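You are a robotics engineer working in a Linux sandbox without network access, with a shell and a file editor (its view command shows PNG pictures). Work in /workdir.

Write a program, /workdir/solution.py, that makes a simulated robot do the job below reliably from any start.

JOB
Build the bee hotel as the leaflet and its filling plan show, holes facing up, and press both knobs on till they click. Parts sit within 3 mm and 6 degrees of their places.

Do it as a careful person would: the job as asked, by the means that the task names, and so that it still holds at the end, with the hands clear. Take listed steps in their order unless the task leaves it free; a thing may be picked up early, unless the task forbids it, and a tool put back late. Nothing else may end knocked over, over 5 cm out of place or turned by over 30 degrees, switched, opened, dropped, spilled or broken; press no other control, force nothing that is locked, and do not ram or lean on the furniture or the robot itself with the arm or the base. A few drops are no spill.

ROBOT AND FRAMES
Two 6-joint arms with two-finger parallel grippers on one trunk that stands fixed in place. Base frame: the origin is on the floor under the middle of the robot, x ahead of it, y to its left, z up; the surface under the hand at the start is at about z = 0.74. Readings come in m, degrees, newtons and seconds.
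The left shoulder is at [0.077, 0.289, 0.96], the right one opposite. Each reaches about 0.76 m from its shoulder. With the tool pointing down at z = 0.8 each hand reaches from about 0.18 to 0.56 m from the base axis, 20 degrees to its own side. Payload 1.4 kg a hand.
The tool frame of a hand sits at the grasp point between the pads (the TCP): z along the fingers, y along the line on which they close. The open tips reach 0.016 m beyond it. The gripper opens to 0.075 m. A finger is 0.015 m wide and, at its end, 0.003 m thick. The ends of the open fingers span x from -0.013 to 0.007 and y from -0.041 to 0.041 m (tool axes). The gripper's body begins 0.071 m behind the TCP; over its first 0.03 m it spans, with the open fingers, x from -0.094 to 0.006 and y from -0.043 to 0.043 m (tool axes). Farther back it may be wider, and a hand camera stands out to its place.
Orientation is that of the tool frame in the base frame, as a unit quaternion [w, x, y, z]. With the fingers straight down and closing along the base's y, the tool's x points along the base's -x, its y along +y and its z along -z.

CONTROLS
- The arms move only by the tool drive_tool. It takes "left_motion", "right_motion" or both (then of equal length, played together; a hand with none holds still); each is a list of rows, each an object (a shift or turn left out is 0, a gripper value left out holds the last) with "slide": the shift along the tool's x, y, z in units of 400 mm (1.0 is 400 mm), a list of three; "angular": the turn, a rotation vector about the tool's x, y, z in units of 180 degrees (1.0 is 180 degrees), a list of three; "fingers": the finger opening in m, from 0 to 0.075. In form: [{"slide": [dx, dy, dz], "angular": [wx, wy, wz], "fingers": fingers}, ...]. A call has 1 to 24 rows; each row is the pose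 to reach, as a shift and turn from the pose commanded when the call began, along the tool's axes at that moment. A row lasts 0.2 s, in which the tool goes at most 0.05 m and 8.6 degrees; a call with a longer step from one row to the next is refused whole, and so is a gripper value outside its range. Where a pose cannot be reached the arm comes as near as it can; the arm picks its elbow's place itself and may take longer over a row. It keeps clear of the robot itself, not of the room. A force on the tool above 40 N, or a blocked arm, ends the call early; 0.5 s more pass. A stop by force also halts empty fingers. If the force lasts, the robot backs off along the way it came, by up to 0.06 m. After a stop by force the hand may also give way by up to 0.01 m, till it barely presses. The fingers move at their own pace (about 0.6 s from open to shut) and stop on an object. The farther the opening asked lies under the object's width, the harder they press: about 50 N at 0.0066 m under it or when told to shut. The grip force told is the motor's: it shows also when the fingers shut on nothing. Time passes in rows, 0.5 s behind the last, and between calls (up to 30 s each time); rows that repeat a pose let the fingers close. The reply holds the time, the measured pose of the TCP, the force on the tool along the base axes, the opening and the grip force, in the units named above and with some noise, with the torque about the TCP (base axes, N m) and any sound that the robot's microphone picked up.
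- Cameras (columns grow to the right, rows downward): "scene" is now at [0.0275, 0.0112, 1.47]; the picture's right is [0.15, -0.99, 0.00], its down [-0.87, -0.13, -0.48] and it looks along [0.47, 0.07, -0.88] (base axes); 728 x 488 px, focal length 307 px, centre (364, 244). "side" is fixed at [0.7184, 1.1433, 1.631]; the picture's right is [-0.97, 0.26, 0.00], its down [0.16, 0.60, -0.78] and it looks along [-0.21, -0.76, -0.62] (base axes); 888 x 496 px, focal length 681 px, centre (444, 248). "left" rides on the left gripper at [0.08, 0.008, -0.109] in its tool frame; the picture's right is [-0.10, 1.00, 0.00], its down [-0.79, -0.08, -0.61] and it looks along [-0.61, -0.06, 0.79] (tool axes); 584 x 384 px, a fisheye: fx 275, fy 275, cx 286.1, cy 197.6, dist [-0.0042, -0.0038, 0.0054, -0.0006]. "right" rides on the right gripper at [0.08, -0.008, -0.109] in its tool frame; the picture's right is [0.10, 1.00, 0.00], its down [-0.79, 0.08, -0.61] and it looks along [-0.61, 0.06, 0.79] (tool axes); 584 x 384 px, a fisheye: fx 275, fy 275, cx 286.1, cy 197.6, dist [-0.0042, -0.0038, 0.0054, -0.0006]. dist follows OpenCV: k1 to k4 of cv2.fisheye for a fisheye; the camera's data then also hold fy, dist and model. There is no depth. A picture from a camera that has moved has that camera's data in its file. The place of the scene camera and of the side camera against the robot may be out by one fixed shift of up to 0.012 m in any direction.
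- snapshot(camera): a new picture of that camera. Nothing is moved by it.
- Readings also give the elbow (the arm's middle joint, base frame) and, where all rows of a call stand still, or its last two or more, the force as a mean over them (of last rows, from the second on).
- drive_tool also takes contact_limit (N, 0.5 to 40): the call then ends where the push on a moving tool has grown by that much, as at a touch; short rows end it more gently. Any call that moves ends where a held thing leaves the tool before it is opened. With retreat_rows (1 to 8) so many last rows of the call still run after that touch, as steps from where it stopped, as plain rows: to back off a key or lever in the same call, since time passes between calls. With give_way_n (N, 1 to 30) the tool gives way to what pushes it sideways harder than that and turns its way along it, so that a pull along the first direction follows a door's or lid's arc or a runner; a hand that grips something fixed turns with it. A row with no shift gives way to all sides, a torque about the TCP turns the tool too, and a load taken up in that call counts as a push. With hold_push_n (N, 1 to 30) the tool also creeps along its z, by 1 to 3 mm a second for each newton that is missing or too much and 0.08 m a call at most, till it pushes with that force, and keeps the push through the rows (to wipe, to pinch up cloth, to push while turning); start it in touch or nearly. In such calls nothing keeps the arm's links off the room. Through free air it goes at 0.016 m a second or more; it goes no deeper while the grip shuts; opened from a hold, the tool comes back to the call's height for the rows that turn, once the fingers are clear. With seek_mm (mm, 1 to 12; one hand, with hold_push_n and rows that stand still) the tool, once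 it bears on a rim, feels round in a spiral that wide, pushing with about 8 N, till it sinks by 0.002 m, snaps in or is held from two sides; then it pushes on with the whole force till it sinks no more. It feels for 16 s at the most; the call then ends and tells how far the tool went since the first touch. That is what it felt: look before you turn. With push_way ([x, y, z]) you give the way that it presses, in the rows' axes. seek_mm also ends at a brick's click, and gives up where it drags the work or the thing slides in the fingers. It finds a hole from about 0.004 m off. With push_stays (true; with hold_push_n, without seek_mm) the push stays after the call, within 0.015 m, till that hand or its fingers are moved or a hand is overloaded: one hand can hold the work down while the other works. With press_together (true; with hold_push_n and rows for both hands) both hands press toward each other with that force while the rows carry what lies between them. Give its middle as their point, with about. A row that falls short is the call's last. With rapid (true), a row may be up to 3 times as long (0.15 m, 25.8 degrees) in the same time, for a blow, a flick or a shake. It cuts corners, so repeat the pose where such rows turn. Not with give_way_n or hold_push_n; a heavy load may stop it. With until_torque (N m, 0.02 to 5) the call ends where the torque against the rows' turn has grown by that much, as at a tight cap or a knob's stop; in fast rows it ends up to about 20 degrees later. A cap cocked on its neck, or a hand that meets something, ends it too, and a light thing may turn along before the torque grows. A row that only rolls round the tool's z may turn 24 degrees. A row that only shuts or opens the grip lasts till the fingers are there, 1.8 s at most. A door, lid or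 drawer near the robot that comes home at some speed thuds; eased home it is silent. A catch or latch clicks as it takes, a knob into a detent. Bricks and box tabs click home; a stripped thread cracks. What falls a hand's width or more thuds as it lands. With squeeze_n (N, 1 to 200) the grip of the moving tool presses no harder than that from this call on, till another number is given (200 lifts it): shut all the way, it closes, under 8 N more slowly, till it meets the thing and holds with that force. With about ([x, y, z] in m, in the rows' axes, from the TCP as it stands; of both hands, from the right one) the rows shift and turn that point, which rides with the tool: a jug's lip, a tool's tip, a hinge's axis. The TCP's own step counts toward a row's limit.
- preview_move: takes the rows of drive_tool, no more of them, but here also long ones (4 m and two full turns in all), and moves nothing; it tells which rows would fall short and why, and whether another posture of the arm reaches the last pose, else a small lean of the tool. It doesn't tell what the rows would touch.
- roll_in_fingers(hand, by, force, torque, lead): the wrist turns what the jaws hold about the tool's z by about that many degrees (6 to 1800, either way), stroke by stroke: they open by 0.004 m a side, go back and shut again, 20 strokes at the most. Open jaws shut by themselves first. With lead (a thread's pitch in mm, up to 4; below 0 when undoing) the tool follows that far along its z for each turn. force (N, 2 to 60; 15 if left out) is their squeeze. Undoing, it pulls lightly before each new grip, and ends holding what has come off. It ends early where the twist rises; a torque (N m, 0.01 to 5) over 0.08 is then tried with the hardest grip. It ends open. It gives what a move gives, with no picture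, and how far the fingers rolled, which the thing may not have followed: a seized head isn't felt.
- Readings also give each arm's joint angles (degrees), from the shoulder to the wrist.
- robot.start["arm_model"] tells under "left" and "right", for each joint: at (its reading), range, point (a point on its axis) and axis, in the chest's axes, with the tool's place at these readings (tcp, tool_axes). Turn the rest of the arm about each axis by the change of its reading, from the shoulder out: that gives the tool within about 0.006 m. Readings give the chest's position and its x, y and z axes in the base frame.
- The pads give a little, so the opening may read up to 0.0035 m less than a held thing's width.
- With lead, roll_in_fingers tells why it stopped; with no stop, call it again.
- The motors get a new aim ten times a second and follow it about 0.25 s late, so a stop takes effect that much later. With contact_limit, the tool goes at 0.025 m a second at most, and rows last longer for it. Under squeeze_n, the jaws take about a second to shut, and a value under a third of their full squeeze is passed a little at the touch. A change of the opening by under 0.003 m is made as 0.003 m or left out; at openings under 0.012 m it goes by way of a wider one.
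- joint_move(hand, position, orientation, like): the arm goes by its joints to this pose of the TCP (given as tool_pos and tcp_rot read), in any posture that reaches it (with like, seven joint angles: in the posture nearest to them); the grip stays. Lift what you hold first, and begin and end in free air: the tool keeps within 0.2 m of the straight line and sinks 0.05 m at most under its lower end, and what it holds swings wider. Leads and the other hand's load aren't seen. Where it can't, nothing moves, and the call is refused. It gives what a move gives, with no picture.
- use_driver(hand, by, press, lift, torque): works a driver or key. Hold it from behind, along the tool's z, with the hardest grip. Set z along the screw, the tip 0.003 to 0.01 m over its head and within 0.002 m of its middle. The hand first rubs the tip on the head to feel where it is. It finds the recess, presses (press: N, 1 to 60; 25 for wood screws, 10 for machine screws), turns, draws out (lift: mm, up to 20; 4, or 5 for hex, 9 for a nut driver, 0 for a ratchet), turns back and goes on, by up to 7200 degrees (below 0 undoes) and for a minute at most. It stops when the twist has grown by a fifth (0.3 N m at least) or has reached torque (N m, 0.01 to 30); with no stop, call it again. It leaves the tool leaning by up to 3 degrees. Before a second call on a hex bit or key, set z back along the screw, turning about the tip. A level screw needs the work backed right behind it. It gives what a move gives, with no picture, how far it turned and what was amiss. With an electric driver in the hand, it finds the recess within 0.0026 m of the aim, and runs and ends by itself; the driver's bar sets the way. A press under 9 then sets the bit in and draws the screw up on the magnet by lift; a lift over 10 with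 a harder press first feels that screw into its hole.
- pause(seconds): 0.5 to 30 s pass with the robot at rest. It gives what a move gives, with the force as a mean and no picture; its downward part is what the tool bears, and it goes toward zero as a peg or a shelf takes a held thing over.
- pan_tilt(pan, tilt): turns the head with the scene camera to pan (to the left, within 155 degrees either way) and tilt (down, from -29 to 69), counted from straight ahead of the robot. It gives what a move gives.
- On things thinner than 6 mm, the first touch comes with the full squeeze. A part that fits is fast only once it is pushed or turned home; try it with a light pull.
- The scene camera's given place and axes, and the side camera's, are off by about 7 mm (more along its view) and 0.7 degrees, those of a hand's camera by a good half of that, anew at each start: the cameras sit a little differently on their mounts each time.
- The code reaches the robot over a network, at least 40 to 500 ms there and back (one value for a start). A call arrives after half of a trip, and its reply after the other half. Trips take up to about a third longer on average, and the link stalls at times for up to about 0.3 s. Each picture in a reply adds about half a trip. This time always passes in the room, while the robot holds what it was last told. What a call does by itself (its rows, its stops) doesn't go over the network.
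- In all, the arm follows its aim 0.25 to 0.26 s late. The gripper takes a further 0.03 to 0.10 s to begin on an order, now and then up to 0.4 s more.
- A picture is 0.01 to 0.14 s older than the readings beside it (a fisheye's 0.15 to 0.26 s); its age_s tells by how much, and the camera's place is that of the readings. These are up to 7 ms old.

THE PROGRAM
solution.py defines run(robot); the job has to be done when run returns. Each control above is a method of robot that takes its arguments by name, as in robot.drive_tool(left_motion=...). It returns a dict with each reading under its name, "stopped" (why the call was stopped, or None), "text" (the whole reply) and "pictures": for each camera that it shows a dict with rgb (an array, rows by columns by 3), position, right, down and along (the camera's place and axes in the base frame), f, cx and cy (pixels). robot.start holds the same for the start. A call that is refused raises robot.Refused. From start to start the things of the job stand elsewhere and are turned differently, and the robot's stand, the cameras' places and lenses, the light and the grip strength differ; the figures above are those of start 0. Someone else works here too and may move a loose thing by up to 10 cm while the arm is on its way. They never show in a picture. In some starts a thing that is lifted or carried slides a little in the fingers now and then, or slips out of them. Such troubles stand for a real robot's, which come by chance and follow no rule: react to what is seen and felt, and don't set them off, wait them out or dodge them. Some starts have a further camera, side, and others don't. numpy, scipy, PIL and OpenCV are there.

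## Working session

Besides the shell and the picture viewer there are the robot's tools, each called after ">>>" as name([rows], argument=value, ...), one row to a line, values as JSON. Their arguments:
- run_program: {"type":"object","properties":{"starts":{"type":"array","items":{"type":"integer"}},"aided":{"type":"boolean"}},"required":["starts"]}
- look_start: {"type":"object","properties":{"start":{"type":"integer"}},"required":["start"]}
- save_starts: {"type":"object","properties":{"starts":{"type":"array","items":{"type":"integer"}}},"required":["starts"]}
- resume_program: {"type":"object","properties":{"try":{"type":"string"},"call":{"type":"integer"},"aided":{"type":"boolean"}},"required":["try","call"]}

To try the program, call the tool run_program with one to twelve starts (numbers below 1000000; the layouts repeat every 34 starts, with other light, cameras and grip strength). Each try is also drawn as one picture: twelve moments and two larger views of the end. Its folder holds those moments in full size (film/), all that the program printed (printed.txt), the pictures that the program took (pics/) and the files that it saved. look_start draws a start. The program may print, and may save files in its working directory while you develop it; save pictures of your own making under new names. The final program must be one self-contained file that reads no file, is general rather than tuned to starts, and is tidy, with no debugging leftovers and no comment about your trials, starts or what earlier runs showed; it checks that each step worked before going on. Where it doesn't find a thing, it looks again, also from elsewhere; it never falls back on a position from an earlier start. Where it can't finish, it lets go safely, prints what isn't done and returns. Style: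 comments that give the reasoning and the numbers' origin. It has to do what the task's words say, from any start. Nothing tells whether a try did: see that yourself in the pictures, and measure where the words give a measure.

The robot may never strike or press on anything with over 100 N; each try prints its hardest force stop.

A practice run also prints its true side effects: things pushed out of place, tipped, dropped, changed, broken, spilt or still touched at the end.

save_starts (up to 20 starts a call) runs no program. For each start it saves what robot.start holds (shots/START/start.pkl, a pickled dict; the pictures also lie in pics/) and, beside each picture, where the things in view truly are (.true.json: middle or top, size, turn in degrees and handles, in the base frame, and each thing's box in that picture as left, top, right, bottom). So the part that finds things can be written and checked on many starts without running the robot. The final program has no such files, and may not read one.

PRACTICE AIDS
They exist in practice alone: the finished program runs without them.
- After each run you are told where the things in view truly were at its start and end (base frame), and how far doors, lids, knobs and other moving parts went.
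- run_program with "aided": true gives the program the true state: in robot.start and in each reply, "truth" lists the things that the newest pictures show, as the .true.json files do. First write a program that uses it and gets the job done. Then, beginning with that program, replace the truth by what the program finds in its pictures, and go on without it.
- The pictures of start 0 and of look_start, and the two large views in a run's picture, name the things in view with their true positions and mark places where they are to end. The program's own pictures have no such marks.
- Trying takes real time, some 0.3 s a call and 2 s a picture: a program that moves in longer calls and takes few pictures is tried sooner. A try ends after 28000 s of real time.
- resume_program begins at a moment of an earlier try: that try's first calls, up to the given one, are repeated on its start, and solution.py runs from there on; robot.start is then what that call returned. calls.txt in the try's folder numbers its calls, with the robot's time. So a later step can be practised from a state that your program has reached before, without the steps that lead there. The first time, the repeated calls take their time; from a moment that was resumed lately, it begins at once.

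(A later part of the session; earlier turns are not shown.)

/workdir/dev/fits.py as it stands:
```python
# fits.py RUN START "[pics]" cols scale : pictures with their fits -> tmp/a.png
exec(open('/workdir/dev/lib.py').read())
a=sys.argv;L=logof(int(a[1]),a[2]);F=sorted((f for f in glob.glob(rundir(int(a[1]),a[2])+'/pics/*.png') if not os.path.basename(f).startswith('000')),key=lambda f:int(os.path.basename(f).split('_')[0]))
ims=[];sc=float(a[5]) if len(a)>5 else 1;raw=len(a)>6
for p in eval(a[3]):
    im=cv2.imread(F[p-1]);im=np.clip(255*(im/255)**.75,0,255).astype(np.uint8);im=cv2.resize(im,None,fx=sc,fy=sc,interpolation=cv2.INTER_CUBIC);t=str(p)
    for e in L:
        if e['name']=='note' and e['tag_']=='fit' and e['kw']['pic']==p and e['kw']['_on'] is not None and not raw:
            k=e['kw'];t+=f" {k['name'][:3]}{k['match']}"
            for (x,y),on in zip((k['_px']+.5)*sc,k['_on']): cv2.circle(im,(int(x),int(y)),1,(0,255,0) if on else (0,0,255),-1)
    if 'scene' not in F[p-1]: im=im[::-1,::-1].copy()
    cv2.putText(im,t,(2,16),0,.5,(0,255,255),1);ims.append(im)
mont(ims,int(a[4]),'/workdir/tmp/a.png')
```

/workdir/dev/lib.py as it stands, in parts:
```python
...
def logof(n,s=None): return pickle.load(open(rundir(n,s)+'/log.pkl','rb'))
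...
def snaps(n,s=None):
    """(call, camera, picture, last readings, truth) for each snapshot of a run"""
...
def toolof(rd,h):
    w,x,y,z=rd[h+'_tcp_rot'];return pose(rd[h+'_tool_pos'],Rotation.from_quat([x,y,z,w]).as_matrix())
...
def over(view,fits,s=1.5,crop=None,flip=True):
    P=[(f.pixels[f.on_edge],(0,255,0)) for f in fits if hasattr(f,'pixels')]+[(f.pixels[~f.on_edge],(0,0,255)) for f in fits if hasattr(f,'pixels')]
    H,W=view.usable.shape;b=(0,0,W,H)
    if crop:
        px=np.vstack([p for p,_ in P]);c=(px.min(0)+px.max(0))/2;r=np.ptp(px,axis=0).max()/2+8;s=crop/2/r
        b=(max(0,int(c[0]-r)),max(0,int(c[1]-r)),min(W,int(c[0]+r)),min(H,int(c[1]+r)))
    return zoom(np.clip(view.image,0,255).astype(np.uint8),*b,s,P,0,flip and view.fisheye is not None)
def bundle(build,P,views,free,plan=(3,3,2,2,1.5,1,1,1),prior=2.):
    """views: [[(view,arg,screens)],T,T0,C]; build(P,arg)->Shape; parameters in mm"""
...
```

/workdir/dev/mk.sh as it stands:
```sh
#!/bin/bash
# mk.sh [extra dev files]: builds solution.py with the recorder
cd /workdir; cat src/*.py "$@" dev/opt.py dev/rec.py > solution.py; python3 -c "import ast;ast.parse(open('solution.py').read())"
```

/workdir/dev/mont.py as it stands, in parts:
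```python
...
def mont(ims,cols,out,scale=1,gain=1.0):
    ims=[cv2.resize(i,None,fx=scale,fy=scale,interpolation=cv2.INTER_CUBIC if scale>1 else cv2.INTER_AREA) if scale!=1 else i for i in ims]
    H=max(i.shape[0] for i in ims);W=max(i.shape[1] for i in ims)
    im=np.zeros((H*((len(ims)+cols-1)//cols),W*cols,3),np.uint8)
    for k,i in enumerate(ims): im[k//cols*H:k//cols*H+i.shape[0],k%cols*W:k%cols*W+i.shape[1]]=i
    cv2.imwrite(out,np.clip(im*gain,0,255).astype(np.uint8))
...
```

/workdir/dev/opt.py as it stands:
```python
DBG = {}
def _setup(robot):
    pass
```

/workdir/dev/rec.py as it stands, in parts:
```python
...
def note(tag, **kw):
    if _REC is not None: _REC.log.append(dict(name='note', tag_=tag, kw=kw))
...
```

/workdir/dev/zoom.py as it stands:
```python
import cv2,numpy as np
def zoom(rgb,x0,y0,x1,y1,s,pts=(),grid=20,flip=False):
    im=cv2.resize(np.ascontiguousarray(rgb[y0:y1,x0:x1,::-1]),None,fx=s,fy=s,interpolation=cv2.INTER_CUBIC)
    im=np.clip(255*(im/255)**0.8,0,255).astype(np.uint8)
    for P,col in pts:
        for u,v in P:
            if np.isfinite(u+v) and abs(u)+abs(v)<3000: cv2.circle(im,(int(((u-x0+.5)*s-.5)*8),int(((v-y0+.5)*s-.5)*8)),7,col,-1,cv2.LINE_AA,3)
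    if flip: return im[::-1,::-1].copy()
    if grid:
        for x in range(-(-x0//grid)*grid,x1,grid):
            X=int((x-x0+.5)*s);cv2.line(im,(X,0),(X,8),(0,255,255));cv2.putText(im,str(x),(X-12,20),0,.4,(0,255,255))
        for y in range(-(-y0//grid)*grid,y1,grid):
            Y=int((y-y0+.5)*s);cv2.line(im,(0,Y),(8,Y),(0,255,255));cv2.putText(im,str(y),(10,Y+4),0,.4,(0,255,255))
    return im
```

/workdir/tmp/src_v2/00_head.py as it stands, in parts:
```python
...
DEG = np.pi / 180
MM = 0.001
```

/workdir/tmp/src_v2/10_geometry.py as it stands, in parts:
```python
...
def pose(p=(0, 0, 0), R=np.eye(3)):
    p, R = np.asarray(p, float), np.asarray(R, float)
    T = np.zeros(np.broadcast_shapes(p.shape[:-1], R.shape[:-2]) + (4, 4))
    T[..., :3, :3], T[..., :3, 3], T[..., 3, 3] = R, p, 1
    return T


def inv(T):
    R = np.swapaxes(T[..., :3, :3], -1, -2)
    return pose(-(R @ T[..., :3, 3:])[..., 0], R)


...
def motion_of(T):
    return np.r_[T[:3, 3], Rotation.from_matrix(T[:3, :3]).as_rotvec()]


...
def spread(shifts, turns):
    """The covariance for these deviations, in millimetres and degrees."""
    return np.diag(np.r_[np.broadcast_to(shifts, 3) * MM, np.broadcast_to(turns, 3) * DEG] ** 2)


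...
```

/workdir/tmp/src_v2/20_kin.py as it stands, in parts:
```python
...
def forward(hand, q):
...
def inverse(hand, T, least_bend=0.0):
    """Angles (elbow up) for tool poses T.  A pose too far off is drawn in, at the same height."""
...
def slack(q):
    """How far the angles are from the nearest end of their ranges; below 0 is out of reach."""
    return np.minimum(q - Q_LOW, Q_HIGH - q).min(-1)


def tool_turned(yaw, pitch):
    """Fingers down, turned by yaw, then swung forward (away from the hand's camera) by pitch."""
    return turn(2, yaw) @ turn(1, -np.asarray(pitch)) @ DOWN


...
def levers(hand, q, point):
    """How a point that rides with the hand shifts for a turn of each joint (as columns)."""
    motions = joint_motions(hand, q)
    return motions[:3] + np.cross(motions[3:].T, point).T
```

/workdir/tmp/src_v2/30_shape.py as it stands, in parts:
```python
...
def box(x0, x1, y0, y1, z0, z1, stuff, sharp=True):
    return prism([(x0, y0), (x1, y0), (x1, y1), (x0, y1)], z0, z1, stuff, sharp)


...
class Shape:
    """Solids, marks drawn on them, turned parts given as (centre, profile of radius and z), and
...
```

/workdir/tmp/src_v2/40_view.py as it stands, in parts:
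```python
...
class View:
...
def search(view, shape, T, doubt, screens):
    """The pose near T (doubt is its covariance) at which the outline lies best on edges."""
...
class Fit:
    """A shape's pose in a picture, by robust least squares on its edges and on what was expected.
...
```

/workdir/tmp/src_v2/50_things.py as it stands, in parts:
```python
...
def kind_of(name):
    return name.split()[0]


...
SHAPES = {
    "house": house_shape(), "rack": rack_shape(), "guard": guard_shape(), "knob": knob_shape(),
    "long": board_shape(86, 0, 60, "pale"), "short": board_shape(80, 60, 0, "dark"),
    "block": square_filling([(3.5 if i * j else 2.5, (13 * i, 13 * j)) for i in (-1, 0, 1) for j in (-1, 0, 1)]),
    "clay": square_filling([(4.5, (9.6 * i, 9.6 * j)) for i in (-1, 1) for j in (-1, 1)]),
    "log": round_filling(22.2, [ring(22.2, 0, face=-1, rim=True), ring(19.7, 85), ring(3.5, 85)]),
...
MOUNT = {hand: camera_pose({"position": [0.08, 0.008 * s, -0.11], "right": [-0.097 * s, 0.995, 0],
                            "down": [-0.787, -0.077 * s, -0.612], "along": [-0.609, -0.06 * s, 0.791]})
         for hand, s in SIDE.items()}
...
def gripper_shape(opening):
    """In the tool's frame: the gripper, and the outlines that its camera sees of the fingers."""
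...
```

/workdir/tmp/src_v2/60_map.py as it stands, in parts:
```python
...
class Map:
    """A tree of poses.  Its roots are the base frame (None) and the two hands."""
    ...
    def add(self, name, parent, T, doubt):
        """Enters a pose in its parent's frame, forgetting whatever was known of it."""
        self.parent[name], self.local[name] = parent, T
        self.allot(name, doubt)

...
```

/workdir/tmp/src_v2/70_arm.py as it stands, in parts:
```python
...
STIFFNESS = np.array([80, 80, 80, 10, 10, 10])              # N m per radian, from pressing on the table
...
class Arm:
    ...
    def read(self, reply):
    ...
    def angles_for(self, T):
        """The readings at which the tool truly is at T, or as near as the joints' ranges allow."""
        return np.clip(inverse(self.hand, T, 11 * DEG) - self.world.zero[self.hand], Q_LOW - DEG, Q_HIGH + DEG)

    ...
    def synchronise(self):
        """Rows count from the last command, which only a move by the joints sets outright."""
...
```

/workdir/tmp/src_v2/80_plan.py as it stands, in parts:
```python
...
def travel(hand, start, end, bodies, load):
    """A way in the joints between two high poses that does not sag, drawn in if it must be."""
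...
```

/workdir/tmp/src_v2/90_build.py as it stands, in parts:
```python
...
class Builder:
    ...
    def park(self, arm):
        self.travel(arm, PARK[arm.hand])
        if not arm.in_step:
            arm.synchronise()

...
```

```bash
cd /workdir && cat dev/kin0.py; cat tmp/p2.py | head -40; python3 - <<'EOF'
import pickle,glob
for d in sorted(glob.glob('/workdir/runs/*'))[:16]:
    try: L=pickle.load(open(d+'/log.pkl','rb'))
    except Exception as e: continue
    n=0
    for e in L:
        if isinstance(e,dict) and e.get('name')=='preview_move' and 'short' in e['rep'].get('text',''):
            n+=1
            if n<3: print(d,e['rep']['text'][:600],[k for k in e['rep']])
EOF
python3 dev/show.py 13 47 30 75 fit
```

```text
class Kin:
    def __init__(s,model,chest=(0,0,0.96)):
        use=[0,1,3,4,5,6]
        s.at=np.radians(np.array(model['at'])[use]); s.lo,s.hi=np.radians(np.array(model['range'])[use]).T
        s.pt=np.array(model['point'])[use]+chest
        a=np.array(model['axis'])[use]; s.ax=a/np.linalg.norm(a,axis=1,keepdims=True)
        s.tcp=np.array(model['tcp'])+chest
        u,_,v=np.linalg.svd(np.array(model['tool_axes']).T); s.R=u@v
        s.K=[np.array([[0,-z,y],[z,0,-x],[-y,x,0]]) for x,y,z in s.ax]
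    def fk(s,q,full=False):
        R=np.eye(3);t=np.zeros(3);P=[];A=[]
        for i in range(6):
            P.append(R@s.pt[i]+t);A.append(R@s.ax[i])
            d=q[i]-s.at[i];K=s.K[i];Q=np.eye(3)+np.sin(d)*K+(1-np.cos(d))*K@K
            t=t+R@(s.pt[i]-Q@s.pt[i]);R=R@Q
        p=R@s.tcp+t
        if not full: return p,R@s.R
        P=np.array(P);A=np.array(A)
        return p,R@s.R,np.vstack([np.cross(A,p-P).T,A.T]),P
    def ik(s,p,R,q=None,margin=0.03):
        q=s.at.copy() if q is None else q.copy()
        for it in range(60):
            p0,R0,J,_=s.fk(q,True)
            e=np.r_[p-p0,0.2*Rot.from_matrix(R@R0.T).as_rotvec()]
            if np.linalg.norm(e)<2e-4: return q
            J[3:]*=0.2
            d=np.linalg.solve(J.T@J+1e-5*np.eye(6),J.T@e)
            q=np.clip(q+d*min(1,0.4/np.abs(d).max()),s.lo+margin,s.hi-margin)
        return None
exec(open('/workdir/dev/lib.py').read())
W=pickle.load(open('tmp/layouts.pkl','rb'))
st=shot(0);print(str(st["arm_model"]["left"])[:1100]);print(inverse("left",toolof(st,"left"))/DEG)
for s in (42,45,5):
  L=W[s];goal=L['house']@pose([.029,0,FLOOR],turn(2,np.pi/2));gr=grips_for('long');print(s,goal[:2,3],yaw_of(goal)/DEG)
  for h in SIDE:
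    k=0 if h=='right' else 1
    for i in (2,3,4,5): print(h,round(PITCHES[i]/DEG),[(inverse(h,shifted(goal@gr[i,k],UP*z))/DEG).round().astype(int).tolist() for z in (0,.06)])
for s in (9,25):
  L=W[s];print(L['long 1'][:2,3],yaw_of(L['long 1'])/DEG);bodies=[(SHAPES[kind_of(m)],T) for m,T in L.items() if m!='long 1']
  for h in SIDE: print(h,rate(h,'long',L['long 1'],grips_for('long'),bodies,TAKE_GAP,.025).T.round(),slack(inverse(h,L['long 1']@grips_for('long'))).T.round(1))
/workdir/runs/010_start34 left hand would fall short: row 2, 3 (row 2: joint 6 at its end (1 is at the shoulder); short by 0.003 m and 37.0 degrees; no clear posture reaches the last pose from here) ['stopped', 'text', 'left hand would fall short', 'truth', 'pictures']
/workdir/runs/010_start35 left hand would fall short: row 2, 3 (row 2: joint 6 at its end (1 is at the shoulder); short by 0.002 m and 53.0 degrees; no clear posture reaches the last pose from here) ['stopped', 'text', 'left hand would fall short', 'truth', 'pictures']
31 at long 2 [-3.0 -3.2 70.8 -13.8 2.1 0.3] force=[3.5 5.4 -0.1]
34 at long 2 [-0.4 1.6 41.4 -0.0 0.2 -0.0] force=[-4.2 -5.6 -1.6]
35 at long 2 [-1.0 0.9 15.7 0.1 0.3 -0.2] force=[-1.8 -2.4 1.9]
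36 at long 2 [-0.6 1.3 -1.3 0.3 0.2 -0.1] force=[-0.5 -1.1 3.5]
37 at long 2 [-0.4 -0.6 -0.6 0.1 0.0 -0.2] force=[-0.5 -1.1 3.5]
40 placed long 2 [0.4 0.1 -0.3 -0.4 0.3 -0.0]
43 choose long 1 hand=0 pitch=24.0 take=-4.0 leave=1.0
49 SHORT stopped=None time: 164.6
left_tool_pos: [0.1946, -0.1917, 0.8373]
left_tcp_rot: [0.147, 0.762, 0.612, -0.15]
left_wrist_force: [-0.2, 4.8, 1.2]
left_torque: [0.1, 0.05, -0.03]
left_width: 0.0302
left_grip_force: 0
50 SETBACK the left arm's move was cut short
57 choose long 1 hand=0 pitch=48.0 take=-2.1 leave=-3.8
63 SHORT stopped=None time: 205.0
left_tool_pos: [0.1969, -0.1746, 0.8244]
left_tcp_rot: [0.272, 0.713, 0.573, -0.3]
left_wrist_force: [-0.7, 4.8, 1.3]
left_torque: [0.06, 0.05, -0.09]
left_width: 0.0302
left_grip_force: 0
64 SETBACK the left arm's move was cut short
71 choose long 1 hand=0 pitch=24.0 take=-4.0 leave=1.0
```

```bash
cd /workdir && cat > dev/x_body.py <<'EOF'


def run(robot):
    import re
    b = Builder(robot); arm = b.arms["right"]; b.park(b.arms["left"])
    b.travel(arm, arm.angles_for(pose([.3, -.28, .93], tool_turned(0, 0))), 0.03); arm.synchronise()
    here = forward("right", arm.aim); texts = set()
    for opening in (0.03, 0.062):
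      for yaw in (90, -90, 0):
        for pitch in (-10, 5, 25):
            out = []
            for y in (-0.12, -0.205, -0.29, -0.40, -0.47):
                res = []
                for z in (0.77, 0.80, 0.815, 0.85):
                    xs = np.r_[0.27, np.linspace(0.246, 0.162, 22)]
                    Ts = [pose([.3, y, .9], tool_turned(yaw * DEG, pitch * DEG))] + [pose([x, y, z], tool_turned(yaw * DEG, pitch * DEG)) for x in xs]
                    ok = slack(inverse("right", np.array(Ts))) > -4 * DEG
                    if not ok[:2].all(): res.append("--"); continue
                    steps = [motion_of(inv(here) @ T) for T in Ts]
                    rows = [{"slide": (s[:3] / .4).tolist(), "angular": (s[3:] / np.pi).tolist(), "fingers": opening} for s in steps]
                    try: rep = robot.preview_move(right_motion=rows)
                    except robot.Refused as e: res.append("RF"); texts.add(str(e)[:100]); continue
                    t = rep.get("right hand would fall short")
                    if not t: res.append("ok"); continue
                    r = int(re.search(r"row (\d+)", t).group(1)); why = re.search(r"\(row \d+: ([^;]*)", t).group(1); texts.add(why)
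                    res.append(f"{Ts[r-1][0,3]*1000:.0f}" + ("b" if "body" in why else "j" if "joint" in why else "?"))
                out.append(",".join(res))
            note("body", text=f"op{opening} yaw{yaw} p{pitch}: " + " | ".join(out))
    note("body", text=str(texts))
EOF
dev/mk.sh dev/x_body.py
```

```text
(no output)
```

>>> run_program(starts=[47])

```text
start 47: the program ran to its end; ended at 167 s after 317 calls; force stops 0; side effects: none; picture: runs/014_start47/film.png
truly, at the start (base frame, m): long divider middle [0.191, -0.205, 0.776], turned -100.0 degrees; short divider middle [0.276, -0.22, 0.776], turned -100.0 degrees; long divider middle [0.234, -0.212, 0.776], turned -100.0 degrees; short divider middle [0.318, -0.228, 0.776], turned -100.0 degrees; drilled block middle [0.4, -0.151, 0.782], turned -1.0 degrees; clay block middle [0.603, 0.304, 0.782], turned 98.0 degrees; drilled block middle [0.49, -0.368, 0.782], turned 42.0 degrees; reed bundle middle [0.527, -0.292, 0.782], turned 90.0 degrees; drilled log middle [0.401, -0.294, 0.783], turned -16.0 degrees; reed bundle middle [0.355, -0.412, 0.782], turned -156.0 degrees; drilled log middle [0.544, 0.439, 0.783], turned -176.0 degrees; reed bundle middle [0.524, -0.206, 0.782], turned 34.0 degrees; drilled block middle [0.43, 0.595, 0.782], turned 7.0 degrees; bird guard middle [0.317, 0.302, 0.754], turned -89.0 degrees; red knob middle [0.243, 0.503, 0.751], turned -116.0 degrees; red knob middle [0.388, 0.472, 0.751], turned 132.0 degrees
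truly, at the end (base frame, m): long divider middle [0.191, -0.205, 0.776], turned -100.0 degrees; short divider middle [0.276, -0.22, 0.776], turned -100.0 degrees; long divider middle [0.234, -0.212, 0.776], turned -100.0 degrees; short divider middle [0.318, -0.228, 0.776], turned -100.0 degrees; drilled block middle [0.4, -0.151, 0.782], turned -1.0 degrees; clay block middle [0.603, 0.304, 0.782], turned 98.0 degrees; drilled block middle [0.49, -0.368, 0.782], turned 42.0 degrees; reed bundle middle [0.527, -0.292, 0.782], turned 90.0 degrees; drilled log middle [0.401, -0.294, 0.783], turned -16.0 degrees; reed bundle middle [0.355, -0.412, 0.782], turned -156.0 degrees; drilled log middle [0.544, 0.439, 0.783], turned -176.0 degrees; reed bundle middle [0.524, -0.206, 0.782], turned 34.0 degrees; drilled block middle [0.43, 0.595, 0.782], turned 7.0 degrees; bird guard middle [0.317, 0.302, 0.754], turned -89.0 degrees; red knob middle [0.243, 0.503, 0.751], turned -116.0 degrees; red knob middle [0.388, 0.472, 0.751], turned 132.0 degrees
```

```bash
cd /workdir && python3 dev/show.py 14 47
```

```text
25 body op0.03 yaw90 p-10: 202b,202b,202b,182b | 202b,202b,202b,182b | 202b,202b,202b,182b | 202b,202b,202b,182b | 234j,234j,238j,238j
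41 body op0.03 yaw90 p5: 202b,202b,194b,182b | 202b,202b,194b,182b | 202b,202b,194b,182b | 202b,202b,194b,186j | --,--,--,--
53 body op0.03 yaw90 p25: 202b,202b,198b,182b | 202b,202b,198b,182b | 202b,202b,198b,182b | --,--,--,-- | --,--,--,--
73 body op0.03 yaw-90 p-10: 246j,246j,246j,246j | 202b,202b,198b,182b | 202b,202b,198b,182b | 202b,202b,194b,182b | ok,ok,ok,ok
89 body op0.03 yaw-90 p5: --,--,--,-- | 202b,198b,194b,182b | 202b,198b,194b,182b | 202b,198b,194b,182b | ok,ok,ok,ok
101 body op0.03 yaw-90 p25: --,--,--,-- | --,--,--,-- | 202b,202b,198b,182b | 202b,202b,198b,182b | 190b,166b,ok,ok
121 body op0.03 yaw0 p-10: 162b,166b,170b,170b | 162b,166b,170b,170b | 170b,198b,198b,198b | 162b,166b,170b,170b | ok,ok,ok,ok
141 body op0.03 yaw0 p5: 174b,170b,170b,166b | 198b,170b,170b,166b | 210b,214b,226b,234b | 178b,170b,170b,166b | 170b,170b,ok,ok
161 body op0.03 yaw0 p25: 270b,246b,186b,170b | 270b,246b,230b,170b | 270b,246b,246b,246b | 270b,246b,202b,170b | 190b,190b,186b,ok
181 body op0.062 yaw90 p-10: 202b,202b,202b,182b | 202b,202b,202b,182b | 202b,202b,202b,182b | 202b,202b,202b,182b | 234j,234j,238j,238j
197 body op0.062 yaw90 p5: 202b,202b,194b,182b | 202b,202b,194b,182b | 202b,202b,194b,182b | 202b,202b,194b,186j | --,--,--,--
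209 body op0.062 yaw90 p25: 202b,202b,198b,182b | 202b,202b,198b,182b | 202b,202b,198b,182b | --,--,--,-- | --,--,--,--
229 body op0.062 yaw-90 p-10: 246j,246j,246j,246j | 202b,202b,198b,182b | 202b,202b,198b,182b | 202b,202b,194b,182b | ok,ok,ok,ok
245 body op0.062 yaw-90 p5: --,--,--,-- | 202b,198b,194b,182b | 202b,198b,194b,182b | 202b,198b,194b,182b | ok,ok,ok,ok
257 body op0.062 yaw-90 p25: --,--,--,-- | --,--,--,-- | 202b,202b,198b,182b | 202b,202b,198b,182b | 190b,166b,ok,ok
277 body op0.062 yaw0 p-10: 162b,166b,170b,170b | 162b,166b,170b,170b | 170b,198b,198b,198b | 162b,166b,170b,170b | ok,ok,ok,ok
297 body op0.062 yaw0 p5: 174b,170b,170b,166b | 198b,170b,170b,166b | 210b,214b,226b,234b | 178b,170b,170b,166b | 170b,170b,ok,ok
317 body op0.062 yaw0 p25: 270b,246b,186b,170b | 270b,246b,230b,170b | 270b,246b,246b,246b | 270b,246b,202b,170b | 190b,190b,186b,ok
317 body {'joint 6 at its end (1 is at the shoulder)', "the arm would meet the robot's body"}
```

```bash
cd /workdir && for s in 47 51 54 55 56; do echo "== $s"; python3 dev/show.py 13 $s | awk '/choose knob/{p=1} p' | grep -v ' p[0-9]*s ' | sed 's/force=.*\( [-0-9.]*\)\]/F\1/' | cut -c1-110 | grep -E 'choose|HEARD|SHORT|at knob|wiggle|placed' | awk '{printf "%s | ", $0} /placed|SHORT/{print ""}' | sed 's/at knob [12] //g' | cut -c1-900; echo; done; python3 - <<'EOF'
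import pickle,glob,numpy as np,collections
np.set_printoptions(precision=1,suppress=True,linewidth=200)
P=collections.defaultdict(list)
for d in glob.glob('/workdir/runs/013_*'):
    for e in pickle.load(open(d+'/log.pkl','rb')):
        if e['name']=='note' and e['tag_']=='placed': P[e['kw']['part'].split()[0]].append(e['kw']['off'])
for k,v in P.items(): v=np.array(v);print(k,len(v),v.mean(0),v.std(0),abs(v).max(0))
EOF
```

```text
== 47
382 choose knob 1 hand=0 pitch=15.0 take=14.0 leave=14.0 | 394 [-0.8 0.7 19.8 0.3 0.2 0.1] F 1.6 | 395 [-0.4 0.2 12.1 0.3 -0.0 0.1] F 7.1 | 395 wiggle n=1 | 397 [0.4 2.0 5.3 0.6 -0.4 -0.1] F -0.9 | 398 [0.3 2.0 3.2 0.6 -0.1 0.0] F 4.6 | 399 [0.1 1.7 2.3 0.4 -0.0 0.2] F 9.1 | 400 [0.0 1.7 1.8 0.3 -0.1 0.3] F 13.2 | 401 HEARD snap | 401 [-0.4 1.6 0.7 0.2 0.2 0.4] F 15.0 | 403 [-0.2 1.4 2.0 -0.1 -0.1 0.7] F 3.5 | 406 placed knob 1 [-0.2 0.3 0.4 -0.2 -0.0 -0.0] | 
409 choose knob 2 hand=0 pitch=15.0 take=14.0 leave=14.0 | 422 [-1.5 0.6 21.2 0.1 0.2 0.2] F 0.8 | 423 [0.7 -1.2 8.2 0.1 0.1 0.2] F 6.1 | 424 [0.2 -1.1 0.6 0.1 0.1 0.2] F 3.6 | 425 [0.1 -0.8 -0.2 0.1 -0.0 0.2] F 6.9 | 426 [0.0 -0.7 -0.9 0.1 -0.0 0.1] F 10.5 | 427 [-0.6 -0.7 -1.5 0.0 0.1 0.2] F 13.6 | 428 HEARD snap | 428 [-0.8 -0.3 -3.4 0.3 0.3 0.1] F 16.3 | 

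== 51
355 choose knob 1 hand=0 pitch=15.0 take=14.0 leave=14.0 | 

== 54
349 choose knob 1 hand=1 pitch=15.0 take=14.0 leave=14.0 | 361 [1.3 -1.5 21.3 -0.7 0.1 -0.1] F 2.0 | 362 [1.0 0.8 7.9 0.3 -0.1 0.1] F 4.3 | 363 [0.4 1.5 0.2 0.6 0.1 0.2] F 1.5 | 364 [0.1 1.2 -0.9 0.5 0.2 0.2] F 5.2 | 365 [0.1 1.1 -1.6 0.4 0.3 0.2] F 8.2 | 366 HEARD snap | 366 [-0.1 1.4 -3.3 0.5 0.4 0.2] F 12.1 | 368 [0.5 1.5 -1.5 0.5 0.2 0.3] F 0.2 | 371 placed knob 1 [0.2 0.4 0.5 -0.1 -0.2 0.0] | 
374 choose knob 2 hand=0 pitch=15.0 take=14.0 leave=14.0 | 386 [-1.5 -0.2 19.5 0.3 0.2 -0.0] F 1.1 | 387 [0.7 -0.3 7.7 0.1 -0.2 0.0] F 2.5 | 388 [0.3 -0.3 0.6 -0.0 -0.3 0.0] F 3.7 | 389 [0.2 -0.1 -0.1 0.1 -0.2 -0.0] F 5.0 | 390 [0.0 -0.0 -0.8 0.1 -0.2 -0.0] F 10.4 | 391 [-0.2 0.2 -1.7 0.1 -0.1 -0.0] F 14.0 | 392 HEARD snap | 392 [-0.6 -0.1 -3.4 0.1 0.2 -0.2] F 18.1 | 

== 55
379 choose knob 2 hand=0 pitch=15.0 take=14.0 leave=14.0 | 391 [-0.5 -0.6 20.4 0.0 0.1 -0.1] F 1.6 | 392 [0.8 -0.3 5.1 0.2 -0.2 -0.0] F 2.6 | 393 [0.5 -0.3 0.2 0.0 -0.2 -0.0] F 3.6 | 394 [0.4 -0.5 -0.6 0.0 -0.1 0.0] F 6.6 | 395 [0.0 -0.3 -1.5 0.1 0.0 -0.0] F 9.5 | 396 [-0.2 -0.1 -2.3 0.1 0.0 -0.0] F 12.7 | 397 HEARD snap | 397 [-0.3 0.0 -4.0 0.1 0.0 0.0] F 18.6 | 399 [1.1 -0.6 -1.2 -0.1 -0.4 0.3] F 0.8 | 402 placed knob 2 [0.2 0.1 0.4 0.0 -0.0 -0.0] | 
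405 choose knob 1 hand=0 pitch=40.0 take=12.3 leave=12.4 | 418 [-1.1 0.0 20.6 -1.4 -0.1 -0.0] F -4.0 | 419 [-1.0 -0.9 10.7 -0.1 -0.4 -0.2] F 0.6 | 419 wiggle n=1 | 421 [-1.4 -2.4 5.6 -0.4 -0.2 -0.3] F 0.0 | 422 [-1.2 -2.4 3.1 -0.5 -0.3 -0.3] F 0.6 | 423 [-0.9 -1.5 0.5 -0.2 -0.3 -0.1] F 3.0 | 424 [-1.2 -0.8 -1.4 0.0 -0.1 0.1] F 3.9 | 425 [-1.9 0.7 -3.4 0.6 0.1 0.3] F 8.4 | 426 HEARD snap | 426 SHORT stopped=stopped in row 5 (left hand): the arm was blocked; the commanded pose is now the measured on | 

== 56
368 choose knob 1 hand=0 pitch=15.0 take=14.0 leave=14.0 | 381 [-1.1 0.5 20.4 -0.0 0.3 0.1] F 2.8 | 382 [-0.1 -0.3 6.2 -0.0 -0.1 0.0] F 1.2 | 383 [0.0 -0.7 0.7 0.0 0.0 0.0] F 3.8 | 384 [0.1 -0.5 0.5 0.1 -0.1 0.0] F 6.8 | 385 [0.3 -0.2 -0.0 0.2 -0.1 0.0] F 10.2 | 386 HEARD snap | 386 [0.4 0.5 -1.2 0.4 -0.3 0.0] F 14.7 | 

long 19 [-0.1  0.1 -0.3  0.1 -0.  -0.1] [0.4 0.4 0.2 0.3 0.2 0.1] [0.7 0.8 0.7 0.6 0.5 0.4]
short 18 [-0.   0.1 -0.  -0.2 -0.   0.1] [0.1 0.5 0.1 0.5 0.1 0.2] [0.4 1.3 0.1 1.1 0.5 0.3]
clay 9 [-0.3  0.1 -0.3 -0.1 -0.2  0.1] [0.5 0.4 0.2 0.3 0.4 0.2] [0.9 0.6 0.5 0.6 0.7 0.5]
block 25 [-0.2  0.  -0.   0.  -0.2 -0. ] [0.2 0.2 0.2 0.2 0.2 0.3] [0.7 0.5 0.4 0.6 0.7 0.8]
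log 14 [-0.1  0.  -0.2  0.1 -0.1  0. ] [0.4 0.5 0.2 0.2 0.3 0. ] [0.9 0.9 0.5 0.3 0.6 0. ]
reeds 16 [0.1 0.1 0.2 0.  0.1 0. ] [0.2 0.4 0.8 0.3 0.5 0. ] [0.4 0.9 3.1 0.5 1.4 0. ]
guard 5 [ 0.   0.1 -0.3 -0.1  0.1 -0.1] [0.2 0.3 0.1 1.  0.2 0. ] [0.5 0.5 0.4 1.4 0.5 0.1]
knob 3 [ 0.1  0.3  0.4 -0.1 -0.1  0. ] [0.2 0.1 0.  0.1 0.1 0. ] [0.2 0.4 0.5 0.2 0.2 0. ]
```

```bash
cd /workdir && cat > tmp/t.py <<'EOF'
exec(open('/workdir/dev/lib.py').read())
for s,calls in ((55,(397,425,426)),(54,(392,)),(47,(428,))):
    L=[e for e in logof(13,s) if e['name']!='note']
    for c in calls:
        e=L[c];h='left' if 'left_motion' in e['kw'] else 'right';T=toolof(L[c-1]['rep'],h);q=inverse(h,T);lv=levers(h,q,T[:3,3])[2]
        out=[]
        for F in (12,17,23):
            d=-F*lv/STIFFNESS;T2=forward(h,q+d);m=motion_of(inv(T)@T2);out.append((F,round(np.linalg.norm(m[:3])*1000),round(np.linalg.norm(m[3:])/DEG,1),(d/DEG).round(0)[1:4].tolist()))
        print(s,c,out,e['rep'][h+'_wrist_force'],e['rep']['stopped'])
EOF
python3 tmp/t.py; python3 dev/fits.py 13 51 "[$(python3 dev/show.py 13 51 | grep -E 'p[0-9]+[lr] knob' | tail -3 | sed 's/.* p\([0-9]*\).*/\1/' | paste -sd,)]" 2 1.3;  python3 dev/show.py 13 51 355 400
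```

```text
55 397 [(12, 47, np.float64(7.9), [4.0, 2.0, 2.0]), (17, 66, np.float64(11.2), [5.0, 3.0, 3.0]), (23, 88, np.float64(15.1), [7.0, 5.0, 3.0])] [-0.1, 0.1, 18.6] None
55 425 [(12, 98, np.float64(16.2), [5.0, 3.0, 8.0]), (17, 136, np.float64(22.9), [7.0, 4.0, 11.0]), (23, 180, np.float64(31.0), [10.0, 6.0, 15.0])] [0.8, -0.5, 8.4] None
55 426 [(12, 97, np.float64(16.0), [5.0, 3.0, 8.0]), (17, 135, np.float64(22.7), [7.0, 4.0, 11.0]), (23, 179, np.float64(30.7), [10.0, 6.0, 15.0])] [-1.0, 3.0, 0.4] stopped in row 5 (left hand): the arm was blocked; the commanded pose is now the measured one
54 392 [(12, 40, np.float64(6.1), [4.0, 2.0, 0.0]), (17, 56, np.float64(8.7), [5.0, 3.0, 1.0]), (23, 75, np.float64(11.8), [7.0, 4.0, 1.0])] [-1.5, -1.0, 18.1] None
47 428 [(12, 46, np.float64(7.6), [4.0, 2.0, 1.0]), (17, 65, np.float64(10.8), [5.0, 3.0, 2.0]), (23, 88, np.float64(14.5), [7.0, 4.0, 3.0])] [-1.9, 3.6, 16.3] None
355 choose knob 1 hand=0 pitch=15.0 take=14.0 leave=14.0
358 p103l knob1:1.00
360 p104l knob1:1.00 knob2:1.00
362 grip knob 1 width=22.8 [0.7 -2.5 1.7 0.5 0.2 -0.1]
366 p105l knob1:0.88 house:0.75
368 p106l knob1:0.53
368 SETBACK knob 1 is not seen in the fingers
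```

View /workdir/tmp/a.png

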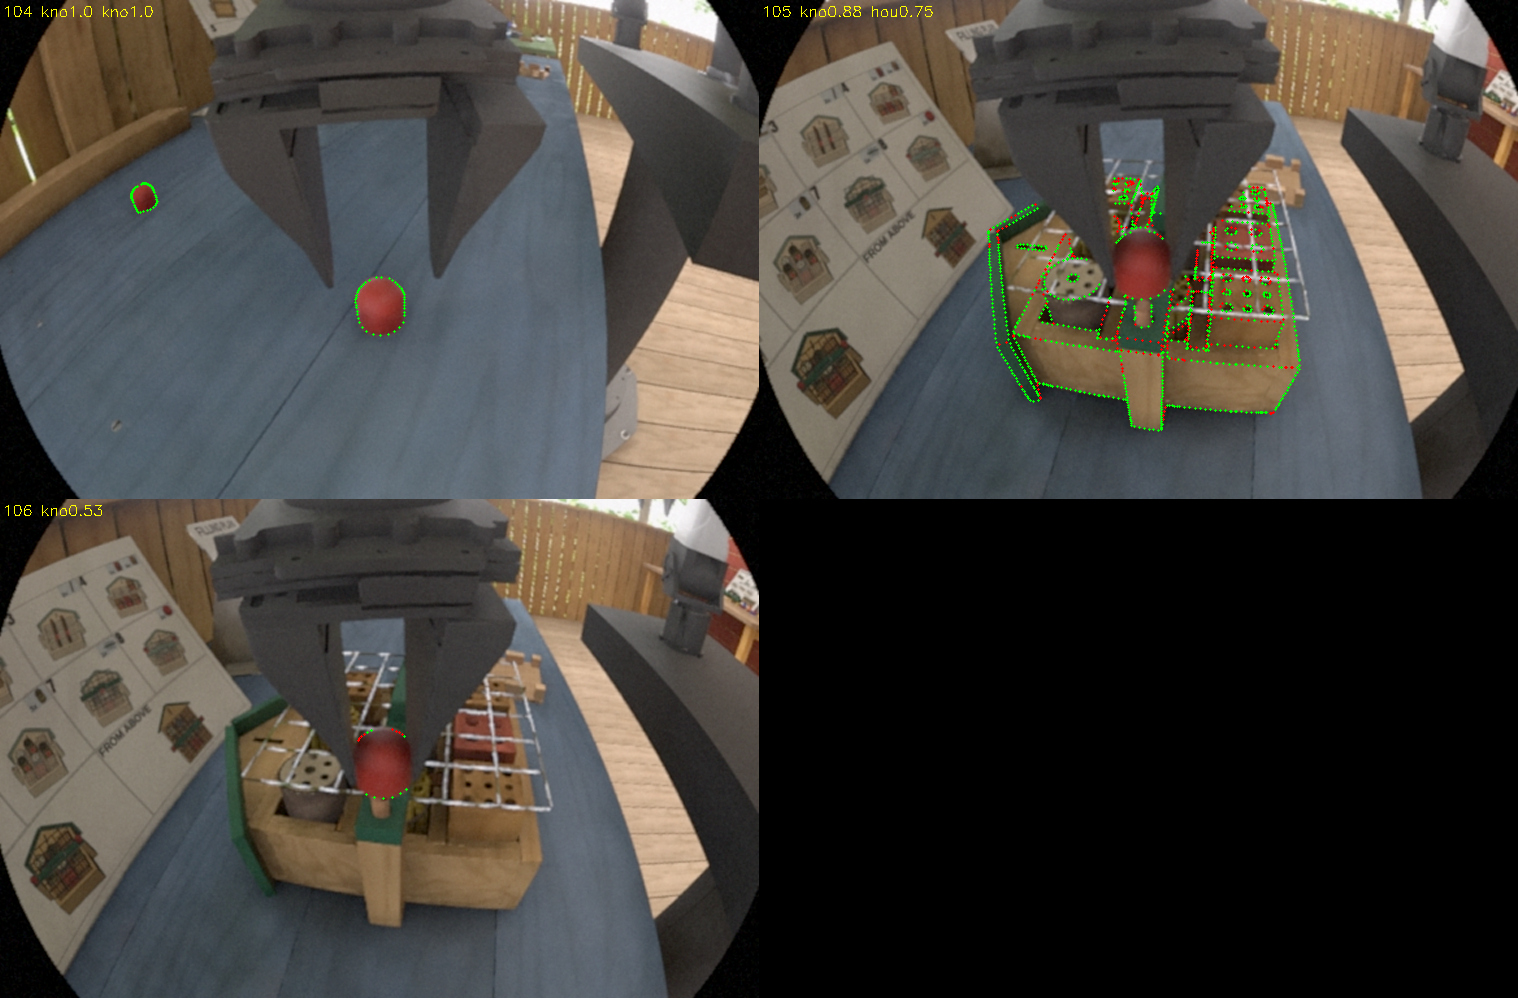

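```bash
cd /workdir && python3 dev/show.py 13 48 | grep -E 'rack|SETB|choose' | head -40 | cut -c1-150;  python3 dev/fits.py 13 48 "[$(python3 dev/show.py 13 48 | grep -E 'p[0-9]+[lr] rack' | sed 's/.* p\([0-9]*\).*/\1/' | sed -n '2p;5p;8p;10p' | paste -sd,)]" 2 1.3
```

```text
8 p1s leaflet:0.88 plan:0.90 house:0.94 rack:0.89 guard:0.92 clay:0.94 reeds1:0.94 reeds2:0.89 reeds3:0.91 log1:0.93 log2:0.83 block1:0.92 block2:0.86
19 choose long 2 hand=1 pitch=5.0 take=13.7 leave=13.7
21 p5r rack:0.81 long2:0.91 block3:0.97 reeds1:0.96 reeds3:0.91
23 p6r rack:0.73 long2:0.82
27 SETBACK the right arm's move was cut short
33 choose long 1 hand=1 pitch=5.0 take=13.7 leave=13.7
35 p10r rack:0.75 long1:0.84
37 p11r rack:0.73 long1:0.87
70 choose long 2 hand=1 pitch=5.0 take=13.7 leave=7.4
72 SETBACK long 2 is not where it was
78 choose long 2 hand=1 pitch=5.0 take=13.7 leave=7.4
80 SETBACK long 2 is not where it was
86 choose long 2 hand=1 pitch=5.0 take=13.7 leave=7.4
88 SETBACK long 2 is not where it was
94 choose short 2 hand=1 pitch=5.0 take=13.7 leave=13.4
97 p30r rack:0.66 short2:1.00 long2:0.09
99 p31r rack:0.62 short2:0.99 long2:0.15 block2:0.00
117 choose short 1 hand=1 pitch=15.0 take=14.0 leave=10.8
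119 p37r rack:0.70 short1:0.85 long2:0.12
121 p38r rack:0.55
121 SETBACK short 1 is not where it was
127 choose short 1 hand=1 pitch=15.0 take=14.0 leave=10.8
129 p42r rack:0.60 short1:0.77 long2:0.11
131 p43r rack:0.54
131 SETBACK short 1 is not where it was
137 choose short 1 hand=1 pitch=15.0 take=14.0 leave=10.8
139 p47r rack:0.62 short1:0.83 long2:0.10
141 p48r rack:0.54
141 SETBACK short 1 is not where it was
147 choose short 1 hand=1 pitch=15.0 take=14.0 leave=10.8
149 p52r rack:0.60 short1:0.79 long2:0.07
151 p53r rack:0.54
151 SETBACK short 1 is not where it was
157 choose block 1 hand=0 pitch=15.0 take=14.0 leave=14.0
180 choose block 3 hand=1 pitch=15.0 take=14.0 leave=14.0
188 SETBACK the right arm's move was cut short
194 choose clay hand=0 pitch=24.0 take=13.7 leave=13.7
216 choose block 3 hand=1 pitch=15.0 take=3.8 leave=14.0
239 choose block 2 hand=1 pitch=57.0 take=6.7 leave=1.5
242 SETBACK block 2 is not where it was
```

View /workdir/tmp/a.png

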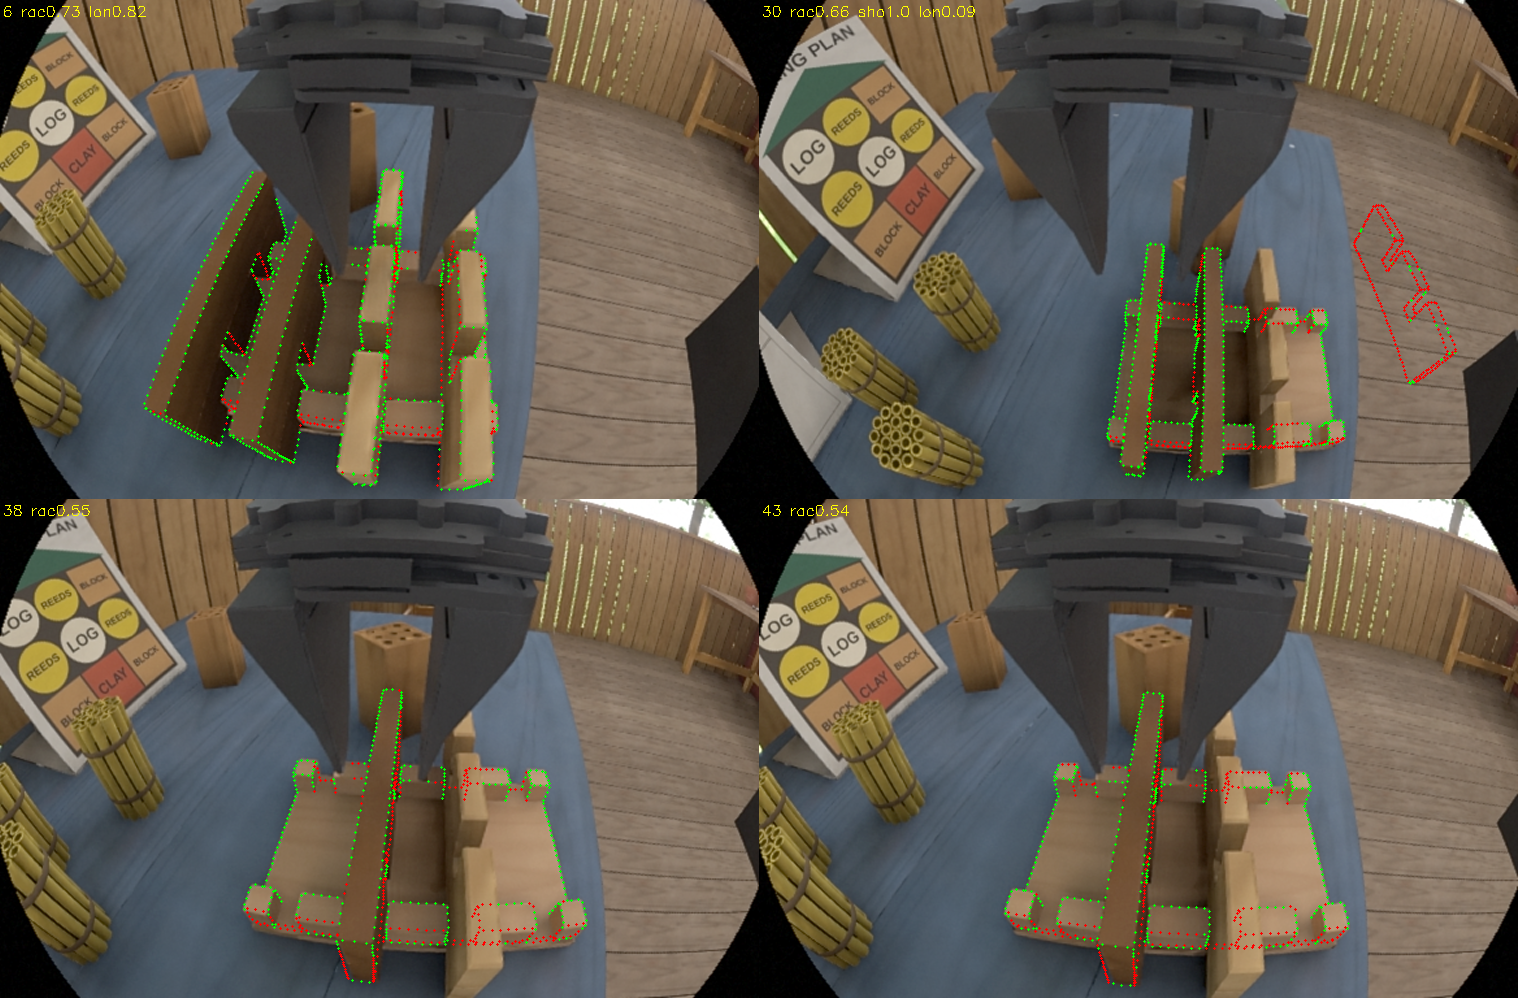

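```bash
cd /workdir && cat > tmp/rack.py <<'EOF'
exec(open('/workdir/dev/lib.py').read())
def world_of(k):
    w=Map();w.__dict__.update({a:b for a,b in k['_w'].items()});return w
V=[]
for s in (49,51,53,54,55,56,57):
    L=logof(13,s);S=None;st=None;cand=[]
    for e in L:
        if e['name']!='note': continue
        k=e['kw']
        if e['tag_']=='state': st=k
        if e['tag_']=='fit' and k['name']=='rack' and k['_cam']!='scene camera' and k['match']>.55: cand.append((st,k))
    S=snaps(13,s)
    for st,k in cand[-3:]:
        w=world_of(st);x=S[k['pic']-1];v=View(x[2]);T=k['_pose']
        scr=[(gripper_shape(round(st['_width'][x[1]],3))[0],inv(MOUNT[x[1]]),4*MM)]+[(SHAPES[kind_of(n)],T@w.local[n],2*MM) for n in st['_known'] if w.parent[n]=='rack']
        V.append([[(v,0,scr)],T.copy(),T,spread((2,2,1),.5)])
print(len(V))
def rack(P,arg):
    ends=np.r_[-P['e'],(np.array([-3,-1,1,3])[:,None]*P['p']/2+[-P['w'],P['w']]).ravel(),P['e']]
    return Shape([box(-P['bx'],P['bx'],-P['by'],P['by'],0,P['bh'],'rack')]+[box(s*P['x0'],s*P['x1'],a,b,P['bh'],P['h'],'rack') for s in(1,-1) for a,b in ends.reshape(-1,2)])
for P in (dict(bx=60,by=85.5,bh=6,x0=42,x1=56,h=23,e=84.5,p=43,w=7.4),dict(bx=64,by=85.5,bh=6,x0=42,x1=56,h=23,e=84.5,p=43,w=7.4)):
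    W=[[v[0],v[1].copy(),v[2],v[3]] for v in V]
    P=bundle(rack,P,W,list(P),plan=(3,3,2,2,1.5,1,1,1),prior=4)
S=rack(P,0);fs=[(v[0][0][0],Fit(v[0][0][0],S,v[1],v[3],v[0][0][2])) for v in W];print([round(f.match,2) for _,f in fs])
mont([over(v,[f],crop=700) for v,f in fs[2::6]][:4],2,'tmp/a.png')
EOF
python3 tmp/rack.py
```

```text
21
q 0.895 bx=62.12(0.11) by=87.03(0.11) bh=0.66(0.17) x0=42.98(0.07) x1=58.88(0.09) h=18.07(0.18) e=86.55(0.12) p=43.86(0.06) w=7.41(0.03)
q 0.895 bx=62.13(0.11) by=87.04(0.11) bh=0.65(0.17) x0=42.99(0.07) x1=58.88(0.09) h=18.06(0.17) e=86.55(0.12) p=43.86(0.06) w=7.41(0.03)
[np.float64(0.89), np.float64(0.88), np.float64(0.9), np.float64(0.86), np.float64(0.88), np.float64(0.87), np.float64(0.82), np.float64(0.83), np.float64(0.85), np.float64(0.92), np.float64(0.93), np.float64(0.94), np.float64(0.9), np.float64(0.87), np.float64(0.89), np.float64(0.95), np.float64(0.93), np.float64(0.95), np.float64(0.93), np.float64(0.89), np.float64(0.88)]
```

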